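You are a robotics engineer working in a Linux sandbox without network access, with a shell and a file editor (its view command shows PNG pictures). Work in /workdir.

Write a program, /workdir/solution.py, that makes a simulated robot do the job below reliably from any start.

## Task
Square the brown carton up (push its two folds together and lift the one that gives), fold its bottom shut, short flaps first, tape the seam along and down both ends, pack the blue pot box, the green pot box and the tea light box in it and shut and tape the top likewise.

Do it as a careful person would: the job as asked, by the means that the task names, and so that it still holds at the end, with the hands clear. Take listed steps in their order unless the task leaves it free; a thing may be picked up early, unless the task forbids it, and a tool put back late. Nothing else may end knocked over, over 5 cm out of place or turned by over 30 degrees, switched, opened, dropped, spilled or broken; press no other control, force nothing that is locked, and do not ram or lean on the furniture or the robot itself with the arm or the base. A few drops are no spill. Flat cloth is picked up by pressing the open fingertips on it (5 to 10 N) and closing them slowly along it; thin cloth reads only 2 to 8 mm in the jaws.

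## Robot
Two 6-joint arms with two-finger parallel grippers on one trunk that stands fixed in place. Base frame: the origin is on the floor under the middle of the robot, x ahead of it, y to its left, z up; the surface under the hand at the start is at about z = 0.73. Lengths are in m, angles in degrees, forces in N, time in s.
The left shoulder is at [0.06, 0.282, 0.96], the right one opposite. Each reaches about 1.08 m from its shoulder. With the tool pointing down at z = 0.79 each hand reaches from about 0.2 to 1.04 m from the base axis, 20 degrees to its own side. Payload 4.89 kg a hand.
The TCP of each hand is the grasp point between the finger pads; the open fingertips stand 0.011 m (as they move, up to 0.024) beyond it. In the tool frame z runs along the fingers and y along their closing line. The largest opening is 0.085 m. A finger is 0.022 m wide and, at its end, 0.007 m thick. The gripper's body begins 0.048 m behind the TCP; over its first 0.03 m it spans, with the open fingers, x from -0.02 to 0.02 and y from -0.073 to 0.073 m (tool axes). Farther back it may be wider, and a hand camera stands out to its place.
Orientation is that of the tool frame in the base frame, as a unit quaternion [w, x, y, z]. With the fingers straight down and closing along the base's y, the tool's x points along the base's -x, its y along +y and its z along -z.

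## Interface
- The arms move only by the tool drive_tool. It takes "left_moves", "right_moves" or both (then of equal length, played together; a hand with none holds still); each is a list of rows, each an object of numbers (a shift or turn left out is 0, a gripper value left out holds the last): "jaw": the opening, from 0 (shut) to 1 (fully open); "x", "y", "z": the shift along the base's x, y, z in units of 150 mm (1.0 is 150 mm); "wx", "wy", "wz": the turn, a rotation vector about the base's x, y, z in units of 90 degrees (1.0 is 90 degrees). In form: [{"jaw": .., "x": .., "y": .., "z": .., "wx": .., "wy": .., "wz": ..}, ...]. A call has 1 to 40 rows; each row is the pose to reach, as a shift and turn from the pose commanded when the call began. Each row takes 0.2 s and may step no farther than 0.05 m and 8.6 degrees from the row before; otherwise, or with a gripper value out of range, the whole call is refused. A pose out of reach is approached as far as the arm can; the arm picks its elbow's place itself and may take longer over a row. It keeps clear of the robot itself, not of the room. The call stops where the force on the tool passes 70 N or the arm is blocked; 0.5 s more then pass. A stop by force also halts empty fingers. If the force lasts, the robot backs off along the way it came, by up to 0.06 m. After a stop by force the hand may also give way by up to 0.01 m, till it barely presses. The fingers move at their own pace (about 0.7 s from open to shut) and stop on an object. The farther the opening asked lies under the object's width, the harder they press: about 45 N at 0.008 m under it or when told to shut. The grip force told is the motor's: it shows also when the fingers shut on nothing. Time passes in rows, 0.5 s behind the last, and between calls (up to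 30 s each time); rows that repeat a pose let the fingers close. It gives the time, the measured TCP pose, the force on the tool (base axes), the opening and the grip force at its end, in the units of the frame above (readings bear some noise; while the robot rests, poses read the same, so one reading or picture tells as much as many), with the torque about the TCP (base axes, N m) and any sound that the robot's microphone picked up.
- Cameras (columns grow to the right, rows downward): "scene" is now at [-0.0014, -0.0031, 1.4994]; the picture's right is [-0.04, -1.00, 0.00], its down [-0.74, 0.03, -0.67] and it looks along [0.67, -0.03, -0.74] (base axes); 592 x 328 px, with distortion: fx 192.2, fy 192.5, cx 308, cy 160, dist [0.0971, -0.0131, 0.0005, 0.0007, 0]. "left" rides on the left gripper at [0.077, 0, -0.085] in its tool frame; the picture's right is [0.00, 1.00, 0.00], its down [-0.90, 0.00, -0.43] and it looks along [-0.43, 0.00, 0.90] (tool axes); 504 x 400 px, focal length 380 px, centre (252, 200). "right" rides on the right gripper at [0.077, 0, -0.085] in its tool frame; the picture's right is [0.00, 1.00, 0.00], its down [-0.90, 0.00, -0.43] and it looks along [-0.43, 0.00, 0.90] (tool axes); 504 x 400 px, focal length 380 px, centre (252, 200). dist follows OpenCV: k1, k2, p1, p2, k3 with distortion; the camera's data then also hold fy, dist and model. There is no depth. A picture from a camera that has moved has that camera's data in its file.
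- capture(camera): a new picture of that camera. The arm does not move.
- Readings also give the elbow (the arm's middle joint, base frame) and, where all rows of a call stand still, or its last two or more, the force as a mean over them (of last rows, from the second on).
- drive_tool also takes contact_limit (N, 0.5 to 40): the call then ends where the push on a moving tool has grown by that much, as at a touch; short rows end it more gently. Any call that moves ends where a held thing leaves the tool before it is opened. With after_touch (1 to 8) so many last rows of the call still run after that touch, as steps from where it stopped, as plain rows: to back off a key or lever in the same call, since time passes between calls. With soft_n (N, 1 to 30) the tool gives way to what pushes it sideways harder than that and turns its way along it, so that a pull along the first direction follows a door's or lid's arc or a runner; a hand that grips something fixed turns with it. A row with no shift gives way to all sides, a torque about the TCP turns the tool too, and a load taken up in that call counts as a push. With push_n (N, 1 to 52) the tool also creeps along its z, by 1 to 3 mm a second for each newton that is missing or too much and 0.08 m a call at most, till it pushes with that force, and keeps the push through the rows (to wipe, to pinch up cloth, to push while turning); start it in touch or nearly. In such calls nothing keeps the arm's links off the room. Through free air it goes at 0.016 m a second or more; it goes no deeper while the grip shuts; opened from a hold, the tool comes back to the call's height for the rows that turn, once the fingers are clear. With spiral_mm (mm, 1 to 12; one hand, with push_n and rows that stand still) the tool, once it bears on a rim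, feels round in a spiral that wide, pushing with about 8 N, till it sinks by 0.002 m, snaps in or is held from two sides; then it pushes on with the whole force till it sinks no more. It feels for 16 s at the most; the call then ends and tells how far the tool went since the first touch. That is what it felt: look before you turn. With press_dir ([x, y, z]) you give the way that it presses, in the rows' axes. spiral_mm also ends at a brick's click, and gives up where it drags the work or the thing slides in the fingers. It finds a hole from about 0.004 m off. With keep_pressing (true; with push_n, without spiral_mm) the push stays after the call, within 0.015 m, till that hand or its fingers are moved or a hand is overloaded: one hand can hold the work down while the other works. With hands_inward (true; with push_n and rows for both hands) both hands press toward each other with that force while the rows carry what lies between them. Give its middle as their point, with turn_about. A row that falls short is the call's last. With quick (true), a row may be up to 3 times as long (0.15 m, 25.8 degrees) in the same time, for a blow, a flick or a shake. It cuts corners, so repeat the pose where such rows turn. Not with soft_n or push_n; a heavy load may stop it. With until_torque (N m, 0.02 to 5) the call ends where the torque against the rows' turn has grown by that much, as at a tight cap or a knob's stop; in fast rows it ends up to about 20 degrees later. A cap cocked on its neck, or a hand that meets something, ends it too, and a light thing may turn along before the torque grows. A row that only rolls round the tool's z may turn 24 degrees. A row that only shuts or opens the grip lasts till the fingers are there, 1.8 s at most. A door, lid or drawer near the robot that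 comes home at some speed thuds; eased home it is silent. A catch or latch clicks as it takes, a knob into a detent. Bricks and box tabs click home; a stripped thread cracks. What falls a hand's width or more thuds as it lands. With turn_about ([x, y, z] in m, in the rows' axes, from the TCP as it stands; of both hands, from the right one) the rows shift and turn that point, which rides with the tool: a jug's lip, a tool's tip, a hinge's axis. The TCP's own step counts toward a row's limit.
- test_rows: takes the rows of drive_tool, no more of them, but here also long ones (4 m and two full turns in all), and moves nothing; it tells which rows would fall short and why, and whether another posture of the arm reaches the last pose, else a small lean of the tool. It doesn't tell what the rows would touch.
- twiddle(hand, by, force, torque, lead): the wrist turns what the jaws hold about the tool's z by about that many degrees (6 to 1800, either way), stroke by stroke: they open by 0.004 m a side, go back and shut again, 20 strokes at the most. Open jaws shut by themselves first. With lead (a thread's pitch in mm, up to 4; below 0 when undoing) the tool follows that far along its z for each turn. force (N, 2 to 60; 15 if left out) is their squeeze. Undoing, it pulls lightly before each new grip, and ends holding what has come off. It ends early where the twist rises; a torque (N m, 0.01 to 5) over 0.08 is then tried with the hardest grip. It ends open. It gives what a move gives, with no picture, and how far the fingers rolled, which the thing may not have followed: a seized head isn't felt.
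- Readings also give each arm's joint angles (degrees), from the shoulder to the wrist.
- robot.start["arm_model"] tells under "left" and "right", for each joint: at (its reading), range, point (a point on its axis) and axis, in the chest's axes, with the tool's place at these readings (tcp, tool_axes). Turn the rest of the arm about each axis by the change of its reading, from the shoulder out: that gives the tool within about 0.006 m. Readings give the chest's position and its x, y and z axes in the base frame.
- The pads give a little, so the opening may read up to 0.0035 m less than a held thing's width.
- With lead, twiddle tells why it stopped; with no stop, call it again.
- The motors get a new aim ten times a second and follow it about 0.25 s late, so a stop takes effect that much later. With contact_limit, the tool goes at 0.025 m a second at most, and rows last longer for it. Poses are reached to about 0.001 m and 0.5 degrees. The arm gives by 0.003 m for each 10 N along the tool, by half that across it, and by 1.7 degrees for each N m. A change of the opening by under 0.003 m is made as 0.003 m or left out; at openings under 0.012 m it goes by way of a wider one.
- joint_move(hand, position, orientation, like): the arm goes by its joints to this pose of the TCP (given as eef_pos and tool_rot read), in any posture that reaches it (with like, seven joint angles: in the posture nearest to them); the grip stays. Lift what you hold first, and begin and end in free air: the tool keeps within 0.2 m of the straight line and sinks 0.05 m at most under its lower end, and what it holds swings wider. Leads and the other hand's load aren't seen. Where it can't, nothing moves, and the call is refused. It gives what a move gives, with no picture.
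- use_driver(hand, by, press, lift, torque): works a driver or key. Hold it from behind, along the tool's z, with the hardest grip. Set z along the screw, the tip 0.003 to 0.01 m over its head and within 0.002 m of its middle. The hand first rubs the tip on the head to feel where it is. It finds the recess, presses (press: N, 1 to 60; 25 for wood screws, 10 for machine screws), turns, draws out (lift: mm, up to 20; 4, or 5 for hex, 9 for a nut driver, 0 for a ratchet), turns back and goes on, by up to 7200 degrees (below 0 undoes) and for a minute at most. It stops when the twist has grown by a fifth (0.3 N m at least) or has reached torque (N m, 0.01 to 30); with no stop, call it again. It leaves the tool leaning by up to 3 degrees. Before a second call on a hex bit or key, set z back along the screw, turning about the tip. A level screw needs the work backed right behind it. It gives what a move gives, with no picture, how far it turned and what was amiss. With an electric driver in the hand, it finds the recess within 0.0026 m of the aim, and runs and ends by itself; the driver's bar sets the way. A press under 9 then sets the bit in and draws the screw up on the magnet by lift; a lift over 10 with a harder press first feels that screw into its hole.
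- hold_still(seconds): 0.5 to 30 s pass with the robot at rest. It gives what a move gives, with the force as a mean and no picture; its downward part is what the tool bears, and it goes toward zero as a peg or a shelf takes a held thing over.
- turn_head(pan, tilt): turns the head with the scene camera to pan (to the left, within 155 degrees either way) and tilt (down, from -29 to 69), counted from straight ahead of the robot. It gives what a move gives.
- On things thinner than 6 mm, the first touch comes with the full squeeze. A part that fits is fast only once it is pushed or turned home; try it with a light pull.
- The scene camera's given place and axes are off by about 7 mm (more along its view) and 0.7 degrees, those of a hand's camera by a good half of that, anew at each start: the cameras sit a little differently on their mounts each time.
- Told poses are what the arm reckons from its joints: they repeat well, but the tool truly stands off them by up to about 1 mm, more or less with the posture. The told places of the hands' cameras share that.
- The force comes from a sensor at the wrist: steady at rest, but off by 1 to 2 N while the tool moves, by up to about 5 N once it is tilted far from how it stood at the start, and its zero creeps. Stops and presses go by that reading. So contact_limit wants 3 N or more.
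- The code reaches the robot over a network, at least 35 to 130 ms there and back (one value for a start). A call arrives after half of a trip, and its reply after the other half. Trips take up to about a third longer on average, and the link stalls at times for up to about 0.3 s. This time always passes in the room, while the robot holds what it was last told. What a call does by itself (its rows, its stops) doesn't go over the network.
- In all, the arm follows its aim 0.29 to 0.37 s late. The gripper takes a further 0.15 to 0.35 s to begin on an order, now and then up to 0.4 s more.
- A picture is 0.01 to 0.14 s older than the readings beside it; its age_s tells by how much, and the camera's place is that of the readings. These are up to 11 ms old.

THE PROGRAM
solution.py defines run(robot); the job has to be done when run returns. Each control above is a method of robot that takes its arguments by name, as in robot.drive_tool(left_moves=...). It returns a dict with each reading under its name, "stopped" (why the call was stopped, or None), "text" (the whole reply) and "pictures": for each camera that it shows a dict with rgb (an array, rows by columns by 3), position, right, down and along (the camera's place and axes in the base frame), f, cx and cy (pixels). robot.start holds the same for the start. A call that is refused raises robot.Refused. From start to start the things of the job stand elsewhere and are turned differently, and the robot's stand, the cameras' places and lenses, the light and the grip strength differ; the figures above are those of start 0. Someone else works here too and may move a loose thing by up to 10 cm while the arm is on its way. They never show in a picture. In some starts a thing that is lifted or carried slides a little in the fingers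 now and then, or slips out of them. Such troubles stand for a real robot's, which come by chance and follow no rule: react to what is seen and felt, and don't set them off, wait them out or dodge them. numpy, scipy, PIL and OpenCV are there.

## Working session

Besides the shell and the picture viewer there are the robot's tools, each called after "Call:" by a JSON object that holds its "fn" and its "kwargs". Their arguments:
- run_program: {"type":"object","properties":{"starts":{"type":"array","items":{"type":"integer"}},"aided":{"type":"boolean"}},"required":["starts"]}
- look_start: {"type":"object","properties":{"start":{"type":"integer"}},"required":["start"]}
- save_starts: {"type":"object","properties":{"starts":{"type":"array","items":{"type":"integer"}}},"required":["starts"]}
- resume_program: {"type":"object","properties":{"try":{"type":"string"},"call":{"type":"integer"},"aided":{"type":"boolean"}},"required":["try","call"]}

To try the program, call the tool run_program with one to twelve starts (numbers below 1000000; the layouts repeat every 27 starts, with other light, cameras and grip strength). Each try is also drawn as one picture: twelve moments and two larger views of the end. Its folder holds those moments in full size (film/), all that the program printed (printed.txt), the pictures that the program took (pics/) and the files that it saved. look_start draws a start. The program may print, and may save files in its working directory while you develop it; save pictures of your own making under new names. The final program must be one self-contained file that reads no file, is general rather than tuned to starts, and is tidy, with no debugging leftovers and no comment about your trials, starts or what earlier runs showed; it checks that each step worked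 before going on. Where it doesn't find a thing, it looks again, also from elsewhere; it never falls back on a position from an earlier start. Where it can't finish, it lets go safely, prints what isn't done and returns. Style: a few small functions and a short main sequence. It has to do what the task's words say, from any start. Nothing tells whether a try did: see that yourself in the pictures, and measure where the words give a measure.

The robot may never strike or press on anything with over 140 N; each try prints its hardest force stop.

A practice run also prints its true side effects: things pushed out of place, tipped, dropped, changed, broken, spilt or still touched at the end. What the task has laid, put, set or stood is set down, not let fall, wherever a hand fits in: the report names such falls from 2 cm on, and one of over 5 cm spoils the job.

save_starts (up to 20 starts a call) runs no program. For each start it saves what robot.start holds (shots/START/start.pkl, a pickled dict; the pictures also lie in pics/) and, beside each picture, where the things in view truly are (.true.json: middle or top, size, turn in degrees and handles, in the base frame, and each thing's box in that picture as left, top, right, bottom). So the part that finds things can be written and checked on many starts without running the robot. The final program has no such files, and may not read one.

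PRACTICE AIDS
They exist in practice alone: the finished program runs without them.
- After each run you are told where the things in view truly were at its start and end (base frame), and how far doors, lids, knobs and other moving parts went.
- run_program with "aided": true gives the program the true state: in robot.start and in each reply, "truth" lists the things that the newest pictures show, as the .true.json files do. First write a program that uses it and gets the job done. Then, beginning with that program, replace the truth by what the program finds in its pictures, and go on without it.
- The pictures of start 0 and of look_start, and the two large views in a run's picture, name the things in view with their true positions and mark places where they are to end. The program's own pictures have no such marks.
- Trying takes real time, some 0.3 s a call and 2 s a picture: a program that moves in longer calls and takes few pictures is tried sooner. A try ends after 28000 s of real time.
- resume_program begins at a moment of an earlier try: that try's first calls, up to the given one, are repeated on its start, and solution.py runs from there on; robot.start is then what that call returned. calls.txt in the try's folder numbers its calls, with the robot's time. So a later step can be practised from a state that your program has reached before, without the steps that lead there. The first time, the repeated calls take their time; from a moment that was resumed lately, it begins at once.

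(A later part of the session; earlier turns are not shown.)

Call:
{"fn": "run_program", "kwargs": {"starts": [81,82,83,86,89,91,92,98], "aided": true}}

```text
start 81: the program ran to its end; ended at 961 s after 460 calls; force stops 0; side effects: none; picture: runs/045_start81/film.png
truly, at the start (base frame, m): blue pot box middle [0.669, -0.038, 0.763], turned -82.0 degrees; brown carton inside top [0.841, 0.204, 0.815], turned -137.0 degrees; green pot box middle [0.496, -0.116, 0.763], turned 81.0 degrees; tea light box middle [0.515, -0.004, 0.76], turned -51.0 degrees; brown carton back bottom flap middle [0.71, 0.14, 0.753], turned to 0.0 degrees (shut 90.0, open 0.0); brown carton right bottom flap middle [0.69, 0.116, 0.746], turned to -0.0 degrees (shut 90.0, open 0.0); brown carton front bottom flap middle [0.812, 0.235, 0.744], turned to 0.0 degrees (shut 90.0, open 0.0); brown carton left bottom flap middle [0.837, 0.253, 0.75], turned to 0.0 degrees (shut 90.0, open 0.0); brown carton back wall middle [0.768, 0.077, 0.753], turned to 178.0 degrees (shut 90.0, open 0.0); packing board middle [0.781, 0.109, 0.736], turned -135.0 degrees; brown carton right wall middle [0.746, 0.056, 0.746], turned to 2.0 degrees (shut 90.0, open 0.0); brown carton left wall middle [0.893, 0.192, 0.75], turned to 2.0 degrees (shut 90.0, open 0.0); brown carton back top flap middle [0.827, 0.013, 0.753], turned to 0.0 degrees (shut 90.0, open 0.0); brown carton right top flap middle [0.803, -0.004, 0.746], turned to -0.0 degrees (shut 90.0, open 0.0); carton leaflet middle [0.941, -0.195, 0.863], turned -134.0 degrees
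truly, at the end (base frame, m): brown carton middle [0.648, -0.01, 0.794], turned -134.0 degrees
truly, parts that move: brown carton back bottom flap turns from 90 (shut) to 0 (open) degrees: 0 at the start, 0 to 90.6 on the way, 90.1 at the end; brown carton right bottom flap turns from 90 (shut) to 0 (open) degrees: -0 at the start, -0 to 172 on the way, 95.2 at the end; brown carton front bottom flap turns from 90 (shut) to 0 (open) degrees: 0 at the start, 0 to 90.7 on the way, 90.1 at the end; brown carton left bottom flap turns from 90 (shut) to 0 (open) degrees: 0 at the start, 0 to 172 on the way, 99.8 at the end; brown carton back wall turns from 90 (shut) to 0 (open) degrees: 178 at the start, 45 to 178 on the way, 92.6 at the end; brown carton right wall turns from 90 (shut) to 0 (open) degrees: 2 at the start, 2 to 135 on the way, 87.4 at the end; brown carton left wall turns from 90 (shut) to 0 (open) degrees: 2 at the start, 2 to 135 on the way, 87.4 at the end; brown carton back top flap turns from 90 (shut) to 0 (open) degrees: 0 at the start, -98.4 to 90.6 on the way, 90.6 at the end
blue pot box

start 82: the program ran to its end; ended at 980 s after 443 calls; force stops 0; side effects: none; picture: runs/045_start82/film.png
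truly, at the start (base frame, m): blue pot box middle [0.371, 0.186, 0.763], turned 11.0 degrees; brown carton inside top [0.346, 0.483, 0.815], turned -86.0 degrees; green pot box middle [0.427, 0.103, 0.763], turned -118.0 degrees; tea light box middle [0.267, 0.111, 0.76], turned 95.0 degrees; brown carton left wall middle [0.388, 0.516, 0.75], turned to 2.0 degrees (shut 90.0, open 0.0); brown carton left top flap middle [0.471, 0.521, 0.75], turned to 0.0 degrees (shut 90.0, open 0.0); brown carton front top flap middle [0.477, 0.492, 0.744], turned to 0.0 degrees (shut 90.0, open 0.0); packing board middle [0.422, 0.474, 0.736], turned -90.0 degrees; brown carton left bottom flap middle [0.306, 0.51, 0.75], turned to 0.0 degrees (shut 90.0, open 0.0); brown carton front bottom flap middle [0.304, 0.48, 0.744], turned to 0.0 degrees (shut 90.0, open 0.0); brown carton back wall middle [0.4, 0.346, 0.753], turned to 178.0 degrees (shut 90.0, open 0.0); brown carton back top flap middle [0.486, 0.352, 0.753], turned to 0.0 degrees (shut 90.0, open 0.0); brown carton back bottom flap middle [0.314, 0.34, 0.753], turned to 0.0 degrees (shut 90.0, open 0.0); red tape gun middle [0.42, 0.777, 0.771], turned -5.0 degrees
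truly, at the end (base frame, m): brown carton middle [0.539, 0.1, 0.794], turned -120.0 degrees; packing board middle [0.423, 0.474, 0.736], turned -90.0 degrees; brown carton left top flap middle [0.51, 0.192, 0.834], turned to 101.3 degrees (shut 90.0, open 0.0); brown carton left wall middle [0.526, 0.223, 0.794], turned to 88.5 degrees (shut 90.0, open 0.0); brown carton back top flap middle [0.443, 0.151, 0.844], turned to 91.0 degrees (shut 90.0, open 0.0); brown carton back wall middle [0.412, 0.169, 0.794], turned to 91.5 degrees (shut 90.0, open 0.0); brown carton front top flap middle [0.508, 0.118, 0.845], turned to 90.8 degrees (shut 90.0, open 0.0); carton leaflet middle [0.766, 0.366, 0.863], turned -86.0 degrees; brown carton back bottom flap middle [0.443, 0.151, 0.744], turned to 90.2 degrees (shut 90.0, open 0.0); red tape gun middle [0.416, 0.775, 0.771], turned -6.0 degrees; brown carton right top flap middle [0.441, 0.077, 0.832], turned to 105.1 degrees (shut 90.0, open 0.0)
truly, parts that move: brown carton left wall turns from 90 (shut) to 0 (open) degrees: 2 at the start, 2 to 135 on the way, 88.5 at the end; brown carton left top flap turns from 90 (shut) to 0 (open) degrees: 0 at the start, 0 to 172 on the way, 101.3 at the end; brown carton front top flap turns from 90 (shut) to 0 (open) degrees: 0 at the start, -97.6 to 90.9 on the way, 90.8 at the end; brown carton left bottom flap turns from 90 (shut) to 0 (open) degrees: 0 at the start, 0 to 172 on the way, 98.1 at the end; brown carton front bottom flap turns from 90 (shut) to 0 (open) degrees: 0 at the start, 0 to 90.9 on the way, 90.7 at the end; brown carton back wall turns from 90 (shut) to 0 (open) degrees: 178 at the start, 45 to 178 on the way, 91.5 at the end; brown carton back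 top flap turns from 90 (shut) to 0 (open) degrees: 0 at the start, -100.7 to 91 on the way, 91 at the end; brown carton back bottom flap turns from 90 (shut) to 0 (open) degrees: 0 at the start, 0 to 90.8 on the way, 90.2 at the end
14:the blue pot box is not where it should be

start 83: the program ran to its end; ended at 777 s after 343 calls; force stops 0; side effects: none; picture: runs/045_start83/film.png
truly, at the start (base frame, m): blue pot box middle [0.318, -0.167, 0.763], turned -73.0 degrees; brown carton inside top [0.689, 0.099, 0.815], turned -135.0 degrees; green pot box middle [0.525, -0.389, 0.761], turned 82.0 degrees; tea light box middle [0.465, -0.235, 0.76], turned 55.0 degrees; brown carton back bottom flap middle [0.56, 0.03, 0.753], turned to 0.0 degrees (shut 90.0, open 0.0); brown carton front bottom flap middle [0.659, 0.129, 0.744], turned to 0.0 degrees (shut 90.0, open 0.0); brown carton left bottom flap middle [0.683, 0.147, 0.75], turned to 0.0 degrees (shut 90.0, open 0.0); brown carton back wall middle [0.621, -0.031, 0.753], turned to 178.0 degrees (shut 90.0, open 0.0); brown carton right wall middle [0.6, -0.052, 0.746], turned to 2.0 degrees (shut 90.0, open 0.0); packing board middle [0.678, 0.011, 0.736], turned -135.0 degrees; brown carton left wall middle [0.741, 0.089, 0.75], turned to 2.0 degrees (shut 90.0, open 0.0); brown carton back top flap middle [0.682, -0.092, 0.753], turned to 0.0 degrees (shut 90.0, open 0.0); brown carton right top flap middle [0.658, -0.111, 0.746], turned to -0.0 degrees (shut 90.0, open 0.0); brown carton front top flap middle [0.781, 0.007, 0.744], turned to 0.0 degrees (shut 90.0, open 0.0); brown carton left top flap middle [0.8, 0.031, 0.75], turned to 0.0 degrees (shut 90.0, open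 0.0); carton leaflet middle [0.857, -0.318, 0.863], turned -131.0 degrees
truly, at the end (base frame, m): 
truly, parts that move: brown carton back bottom flap turns from 90 (shut) to 0 (open) degrees: 0 at the start, 0 to 90.6 on the way, 90.2 at the end; brown carton front bottom flap turns from 90 (shut) to 0 (open) degrees: 0 at the start, 0 to 90.7 on the way, 90.2 at the end; brown carton left bottom flap turns from 90 (shut) to 0 (open) degrees: 0 at the start, 0 to 172 on the way, 98 at the end; brown carton back wall turns from 90 (shut) to 0 (open) degrees: 178 at the start, 45 to 178 on the way, 92.6 at the end; brown carton right wall turns from 90 (shut) to 0 (open) degrees: 2 at the start, 2 to 135 on the way, 87.4 at the end; brown carton left wall turns from 90 (shut) to 0 (open) degrees: 2 at the start, 2 to 135 on the way, 87.4 at the end; brown carton back top flap turns from 90 (shut) to 0 (open) degrees: 0 at the start, -99.3 to 90.7 on the way, 90.6 at the end; brown carton right top flap turns from 90 (shut) to 0 (open) degrees: -0 at the start, -0 to 172 on the way, 100.3 at the end
Stopped: out of reach, approached as far as the arm can: row 1 (row 1: the arm would meet the other arm; short by 0.012 m and 1.0 degrees). Not done: tape the seam of the top, take the hands away.
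blue pot box; 214:stop; 216:the green pot box is not where it should be; 322:stop; 323:stop; 323:out of reach, approached as far as the arm can: row 1 (row 1: the arm would meet the other arm; short by 0.012 m and 1.0 degrees)

start 86: the program ran to its end; ended at 817 s after 353 calls; force stops 0; side effects: none; picture: runs/045_start86/film.png
truly, at the start (base frame, m): blue pot box middle [0.583, -0.203, 0.76], turned -168.0 degrees; brown carton inside top [0.69, 0.192, 0.815], turned -162.0 degrees; green pot box middle [0.412, -0.153, 0.763], turned 19.0 degrees; tea light box middle [0.368, -0.011, 0.76], turned -153.0 degrees; brown carton back bottom flap middle [0.544, 0.187, 0.753], turned to 0.0 degrees (shut 90.0, open 0.0); brown carton front bottom flap middle [0.677, 0.231, 0.744], turned to 0.0 degrees (shut 90.0, open 0.0); brown carton left bottom flap middle [0.707, 0.237, 0.75], turned to 0.0 degrees (shut 90.0, open 0.0); brown carton right top flap middle [0.569, 0.018, 0.746], turned to -0.0 degrees (shut 90.0, open 0.0); brown carton back top flap middle [0.598, 0.023, 0.753], turned to 0.0 degrees (shut 90.0, open 0.0); brown carton back wall middle [0.571, 0.105, 0.753], turned to 178.0 degrees (shut 90.0, open 0.0); brown carton right wall middle [0.542, 0.096, 0.746], turned to 2.0 degrees (shut 90.0, open 0.0); brown carton left wall middle [0.733, 0.159, 0.75], turned to 2.0 degrees (shut 90.0, open 0.0); packing board middle [0.64, 0.109, 0.736], turned -135.0 degrees; carton leaflet middle [0.841, -0.177, 0.863], turned -139.0 degrees; brown carton front top flap middle [0.731, 0.067, 0.744], turned to 0.0 degrees (shut 90.0, open 0.0); red tape gun middle [0.854, 0.325, 0.771], turned -50.0 degrees
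truly, at the end (base frame, m): brown carton middle [0.61, 0.077, 0.794], turned -134.0 degrees; brown carton back top flap middle [0.529, 0.149, 0.844], turned to 91.1 degrees (shut 90.0, open 0.0); brown carton back wall middle [0.503, 0.174, 0.794], turned to 91.3 degrees (shut 90.0, open 0.0); brown carton left top flap middle [0.603, 0.173, 0.834], turned to 100.8 degrees (shut 90.0, open 0.0); brown carton left wall middle [0.627, 0.199, 0.794], turned to 88.7 degrees (shut 90.0, open 0.0); brown carton front top flap middle [0.584, 0.102, 0.845], turned to 90.8 degrees (shut 90.0, open 0.0); brown carton back bottom flap middle [0.529, 0.149, 0.744], turned to 90.3 degrees (shut 90.0, open 0.0); brown carton right top flap middle [0.509, 0.077, 0.831], turned to 106.6 degrees (shut 90.0, open 0.0)
truly, parts that move: brown carton back bottom flap turns from 90 (shut) to 0 (open) degrees: 0 at the start, 0 to 90.9 on the way, 90.3 at the end; brown carton front bottom flap turns from 90 (shut) to 0 (open) degrees: 0 at the start, 0 to 91 on the way, 90.3 at the end; brown carton left bottom flap turns from 90 (shut) to 0 (open) degrees: 0 at the start, 0 to 172 on the way, 97 at the end; brown carton right top flap turns from 90 (shut) to 0 (open) degrees: -0 at the start, -0 to 172 on the way, 106.6 at the end; brown carton back top flap turns from 90 (shut) to 0 (open) degrees: 0 at the start, -97.4 to 91.2 on the way, 91.1 at the end; brown carton back wall turns from 90 (shut) to 0 (open) degrees: 178 at the start, 45 to 178 on the way, 91.3 at the end; brown carton right wall turns from 90 (shut) to 0 (open) degrees: 2 at the start, 2 to 135 on the way, 88.7 at the end; brown carton left wall turns from 90 (shut) to 0 (open) degrees: 2 at the start, 2 to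 135 on the way, 88.7 at the end

start 89: the program ran to its end; ended at 800 s after 360 calls; force stops 0; side effects: none; picture: runs/045_start89/film.png
truly, at the start (base frame, m): brown carton middle [0.677, 0.162, 0.744], turned -134.0 degrees; blue pot box middle [0.5, -0.238, 0.763], turned 87.0 degrees; brown carton inside top [0.645, 0.193, 0.815], turned -134.0 degrees; green pot box middle [0.332, -0.094, 0.763], turned -43.0 degrees; tea light box middle [0.338, 0.056, 0.756], turned 59.0 degrees; brown carton right top flap middle [0.618, -0.018, 0.746], turned to -0.0 degrees (shut 90.0, open 0.0); brown carton left bottom flap middle [0.639, 0.241, 0.75], turned to 0.0 degrees (shut 90.0, open 0.0); brown carton back top flap middle [0.642, 0.001, 0.753], turned to 0.0 degrees (shut 90.0, open 0.0); brown carton front bottom flap middle [0.615, 0.222, 0.744], turned to 0.0 degrees (shut 90.0, open 0.0); brown carton right wall middle [0.559, 0.04, 0.746], turned to 2.0 degrees (shut 90.0, open 0.0); brown carton back wall middle [0.58, 0.061, 0.753], turned to 178.0 degrees (shut 90.0, open 0.0); carton leaflet middle [0.828, -0.162, 0.863], turned -135.0 degrees; brown carton left wall middle [0.698, 0.183, 0.75], turned to 2.0 degrees (shut 90.0, open 0.0); brown carton right bottom flap middle [0.5, 0.097, 0.746], turned to -0.0 degrees (shut 90.0, open 0.0); brown carton back bottom flap middle [0.518, 0.121, 0.753], turned to 0.0 degrees (shut 90.0, open 0.0); red tape gun middle [0.846, 0.324, 0.771], turned -49.0 degrees
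truly, at the end (base frame, m): brown carton middle [0.628, 0.003, 0.794], turned -141.0 degrees; brown carton back wall middle [0.537, 0.114, 0.794], turned to 90.5 degrees (shut 90.0, open 0.0); brown carton back top flap middle [0.559, 0.086, 0.844], turned to 91.1 degrees (shut 90.0, open 0.0)
truly, parts that move: brown carton right top flap turns from 90 (shut) to 0 (open) degrees: -0 at the start, -0 to 172 on the way, 103.2 at the end; brown carton left bottom flap turns from 90 (shut) to 0 (open) degrees: 0 at the start, 0 to 172 on the way, 97.8 at the end; brown carton back top flap turns from 90 (shut) to 0 (open) degrees: 0 at the start, -97.1 to 91.2 on the way, 91.1 at the end; brown carton front bottom flap turns from 90 (shut) to 0 (open) degrees: 0 at the start, 0 to 91.4 on the way, 90.6 at the end; brown carton right wall turns from 90 (shut) to 0 (open) degrees: 2 at the start, 2 to 135 on the way, 89.5 at the end; brown carton back wall turns from 90 (shut) to 0 (open) degrees: 178 at the start, 45 to 178 on the way, 90.5 at the end; brown carton left wall turns from 90 (shut) to 0 (open) degrees: 2 at the start, 2 to 135 on the way, 89.5 at the end; brown carton right bottom flap turns from 90 (shut) to 0 (open) degrees: -0 at the start, -0 to 172 on the way, 100.7 at the end

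start 91: the program ran to its end; ended at 935 s after 398 calls; force stops 0; side effects: none; picture: runs/045_start91/film.png
truly, at the start (base frame, m): brown carton middle [0.76, 0.266, 0.744], turned -133.0 degrees; blue pot box middle [0.613, -0.173, 0.759], turned -110.0 degrees; brown carton inside top [0.727, 0.296, 0.815], turned -133.0 degrees; green pot box middle [0.431, 0.116, 0.763], turned -144.0 degrees; tea light box middle [0.448, -0.001, 0.76], turned -143.0 degrees; brown carton left bottom flap middle [0.72, 0.344, 0.75], turned to 0.0 degrees (shut 90.0, open 0.0); brown carton front bottom flap middle [0.696, 0.324, 0.744], turned to 0.0 degrees (shut 90.0, open 0.0); brown carton back bottom flap middle [0.601, 0.222, 0.753], turned to 0.0 degrees (shut 90.0, open 0.0); brown carton left wall middle [0.78, 0.288, 0.75], turned to 2.0 degrees (shut 90.0, open 0.0); packing board middle [0.719, 0.207, 0.736], turned -133.0 degrees; brown carton back wall middle [0.664, 0.163, 0.753], turned to 178.0 degrees (shut 90.0, open 0.0); brown carton right wall middle [0.644, 0.141, 0.746], turned to 2.0 degrees (shut 90.0, open 0.0); brown carton left top flap middle [0.84, 0.232, 0.75], turned to 0.0 degrees (shut 90.0, open 0.0); brown carton right top flap middle [0.704, 0.085, 0.746], turned to -0.0 degrees (shut 90.0, open 0.0); brown carton front top flap middle [0.823, 0.207, 0.744], turned to 0.0 degrees (shut 90.0, open 0.0); brown carton back top flap middle [0.728, 0.104, 0.753], turned to 0.0 degrees (shut 90.0, open 0.0)
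truly, at the end (base frame, m): brown carton middle [0.597, 0.018, 0.794], turned -132.0 degrees; brown carton left top flap middle [0.586, 0.113, 0.834], turned to 101.4 degrees (shut 90.0, open 0.0); brown carton back top flap middle [0.512, 0.085, 0.845], turned to 90.7 degrees (shut 90.0, open 0.0); brown carton back wall middle [0.485, 0.109, 0.794], turned to 92.6 degrees (shut 90.0, open 0.0); brown carton left wall middle [0.608, 0.14, 0.794], turned to 87.4 degrees (shut 90.0, open 0.0)
truly, parts that move: brown carton left bottom flap turns from 90 (shut) to 0 (open) degrees: 0 at the start, 0 to 172 on the way, 96.8 at the end; brown carton front bottom flap turns from 90 (shut) to 0 (open) degrees: 0 at the start, 0 to 90.6 on the way, 90.1 at the end; brown carton back bottom flap turns from 90 (shut) to 0 (open) degrees: 0 at the start, 0 to 90.7 on the way, 90.1 at the end; brown carton left wall turns from 90 (shut) to 0 (open) degrees: 2 at the start, 2 to 135 on the way, 87.4 at the end; brown carton back wall turns from 90 (shut) to 0 (open) degrees: 178 at the start, 45 to 178 on the way, 92.6 at the end; brown carton right wall turns from 90 (shut) to 0 (open) degrees: 2 at the start, 2 to 135 on the way, 87.4 at the end; brown carton left top flap turns from 90 (shut) to 0 (open) degrees: 0 at the start, 0 to 172 on the way, 101.4 at the end; brown carton right top flap turns from 90 (shut) to 0 (open) degrees: -0 at the start, -0 to 172 on the way, 101.6 at the end

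start 92: the program ran to its end; ended at 893 s after 396 calls; force stops 0; side effects: none; picture: runs/045_start92/film.png
truly, at the start (base frame, m): blue pot box middle [0.485, 0.034, 0.763], turned -1.0 degrees; brown carton inside top [0.647, 0.296, 0.815], turned -130.0 degrees; green pot box middle [0.481, -0.125, 0.763], turned 161.0 degrees; tea light box middle [0.38, 0.083, 0.759], turned 18.0 degrees; brown carton left bottom flap middle [0.637, 0.343, 0.75], turned to 0.0 degrees (shut 90.0, open 0.0); brown carton right top flap middle [0.635, 0.084, 0.746], turned to -0.0 degrees (shut 90.0, open 0.0); brown carton front bottom flap middle [0.615, 0.323, 0.744], turned to 0.0 degrees (shut 90.0, open 0.0); brown carton back top flap middle [0.657, 0.105, 0.753], turned to 0.0 degrees (shut 90.0, open 0.0); brown carton right wall middle [0.572, 0.137, 0.746], turned to 2.0 degrees (shut 90.0, open 0.0); brown carton back wall middle [0.591, 0.16, 0.753], turned to 178.0 degrees (shut 90.0, open 0.0); brown carton left wall middle [0.701, 0.29, 0.75], turned to 2.0 degrees (shut 90.0, open 0.0); brown carton back bottom flap middle [0.525, 0.216, 0.753], turned to 0.0 degrees (shut 90.0, open 0.0); slotted kiln shelf middle [0.626, -0.18, 0.598], turned -135.0 degrees
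truly, at the end (base frame, m): brown carton middle [0.636, 0.032, 0.794], turned -142.0 degrees; brown carton back top flap middle [0.569, 0.116, 0.844], turned to 91.2 degrees (shut 90.0, open 0.0); brown carton back wall middle [0.547, 0.145, 0.794], turned to 90.9 degrees (shut 90.0, open 0.0); brown carton left top flap middle [0.645, 0.129, 0.834], turned to 101.7 degrees (shut 90.0, open 0.0)
truly, parts that move: brown carton left bottom flap turns from 90 (shut) to 0 (open) degrees: 0 at the start, 0 to 172 on the way, 98.4 at the end; brown carton right top flap turns from 90 (shut) to 0 (open) degrees: -0 at the start, -0 to 172 on the way, 105.3 at the end; brown carton front bottom flap turns from 90 (shut) to 0 (open) degrees: 0 at the start, 0 to 91.3 on the way, 90.4 at the end; brown carton back top flap turns from 90 (shut) to 0 (open) degrees: 0 at the start, -97.9 to 91.3 on the way, 91.2 at the end; brown carton right wall turns from 90 (shut) to 0 (open) degrees: 2 at the start, 2 to 135 on the way, 89.1 at the end; brown carton back wall turns from 90 (shut) to 0 (open) degrees: 178 at the start, 45 to 178 on the way, 90.9 at the end; brown carton left wall turns from 90 (shut) to 0 (open) degrees: 2 at the start, 2 to 135 on the way, 89.1 at the end; brown carton back bottom flap turns from 90 (shut) to 0 (open) degrees: 0 at the start, 0 to 90.9 on the way, 90.4 at the end

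start 98: the program ran to its end; ended at 883 s after 387 calls; force stops 0; side effects: none; picture: runs/045_start98/film.png
truly, at the start (base frame, m): brown carton middle [0.753, 0.141, 0.744], turned -128.0 degrees; blue pot box middle [0.682, -0.169, 0.763], turned 38.0 degrees; brown carton inside top [0.718, 0.168, 0.815], turned -128.0 degrees; green pot box middle [0.569, -0.239, 0.763], turned 9.0 degrees; tea light box middle [0.486, -0.024, 0.76], turned 140.0 degrees; brown carton left bottom flap middle [0.707, 0.215, 0.75], turned to 0.0 degrees (shut 90.0, open 0.0); brown carton front bottom flap middle [0.685, 0.194, 0.744], turned to 0.0 degrees (shut 90.0, open 0.0); brown carton right top flap middle [0.715, -0.044, 0.746], turned to -0.0 degrees (shut 90.0, open 0.0); brown carton right wall middle [0.65, 0.006, 0.746], turned to 2.0 degrees (shut 90.0, open 0.0); brown carton back top flap middle [0.736, -0.022, 0.753], turned to 0.0 degrees (shut 90.0, open 0.0); brown carton back wall middle [0.668, 0.03, 0.753], turned to 178.0 degrees (shut 90.0, open 0.0); brown carton left wall middle [0.772, 0.165, 0.75], turned to 2.0 degrees (shut 90.0, open 0.0); brown carton right bottom flap middle [0.584, 0.057, 0.746], turned to -0.0 degrees (shut 90.0, open 0.0); brown carton back bottom flap middle [0.6, 0.083, 0.753], turned to 0.0 degrees (shut 90.0, open 0.0); packing board middle [0.742, 0.087, 0.736], turned -137.0 degrees; brown carton left top flap middle [0.837, 0.115, 0.75], turned to 0.0 degrees (shut 90.0, open 0.0)
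truly, at the end (base frame, m): brown carton middle [0.596, -0.037, 0.794], turned -137.0 degrees
truly, parts that move: brown carton left bottom flap turns from 90 (shut) to 0 (open) degrees: 0 at the start, 0 to 172 on the way, 97.4 at the end; brown carton front bottom flap turns from 90 (shut) to 0 (open) degrees: 0 at the start, 0 to 91.1 on the way, 90.4 at the end; brown carton right top flap turns from 90 (shut) to 0 (open) degrees: -0 at the start, -0 to 172 on the way, 107.1 at the end; brown carton right wall turns from 90 (shut) to 0 (open) degrees: 2 at the start, 2 to 135 on the way, 89 at the end; brown carton back top flap turns from 90 (shut) to 0 (open) degrees: 0 at the start, -98.6 to 91.3 on the way, 91.2 at the end; brown carton back wall turns from 90 (shut) to 0 (open) degrees: 178 at the start, 45 to 178 on the way, 91 at the end; brown carton left wall turns from 90 (shut) to 0 (open) degrees: 2 at the start, 2 to 135 on the way, 89 at the end; brown carton right bottom flap turns from 90 (shut) to 0 (open) degrees: -0 at the start, -0 to 172 on the way, 98.9 at the end
229:no green pot box; 229:the green pot box is not where it should be
```

```bash
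cd /workdir; ls; ls src; wc -l src/*; ls -d */ | head -50
```

```text
__pycache__
build.sh
core.py
dev.py
exp.py
geo.py
geo2.py
kin.py
lay.py
lib0.py
old
pics
plan.py
runs
shots
solution.py
src
start0
tmp
a_core.py
b_poses.py
c_plan.py
d1_match.py
d2_eyes.py
d_truth.py
e_steps.py
z_dev.py
  239 src/a_core.py
  129 src/b_poses.py
  301 src/c_plan.py
  156 src/d1_match.py
  211 src/d2_eyes.py
   66 src/d_truth.py
  356 src/e_steps.py
  198 src/z_dev.py
 1656 total
__pycache__/
old/
pics/
runs/
shots/
src/
start0/
tmp/
```

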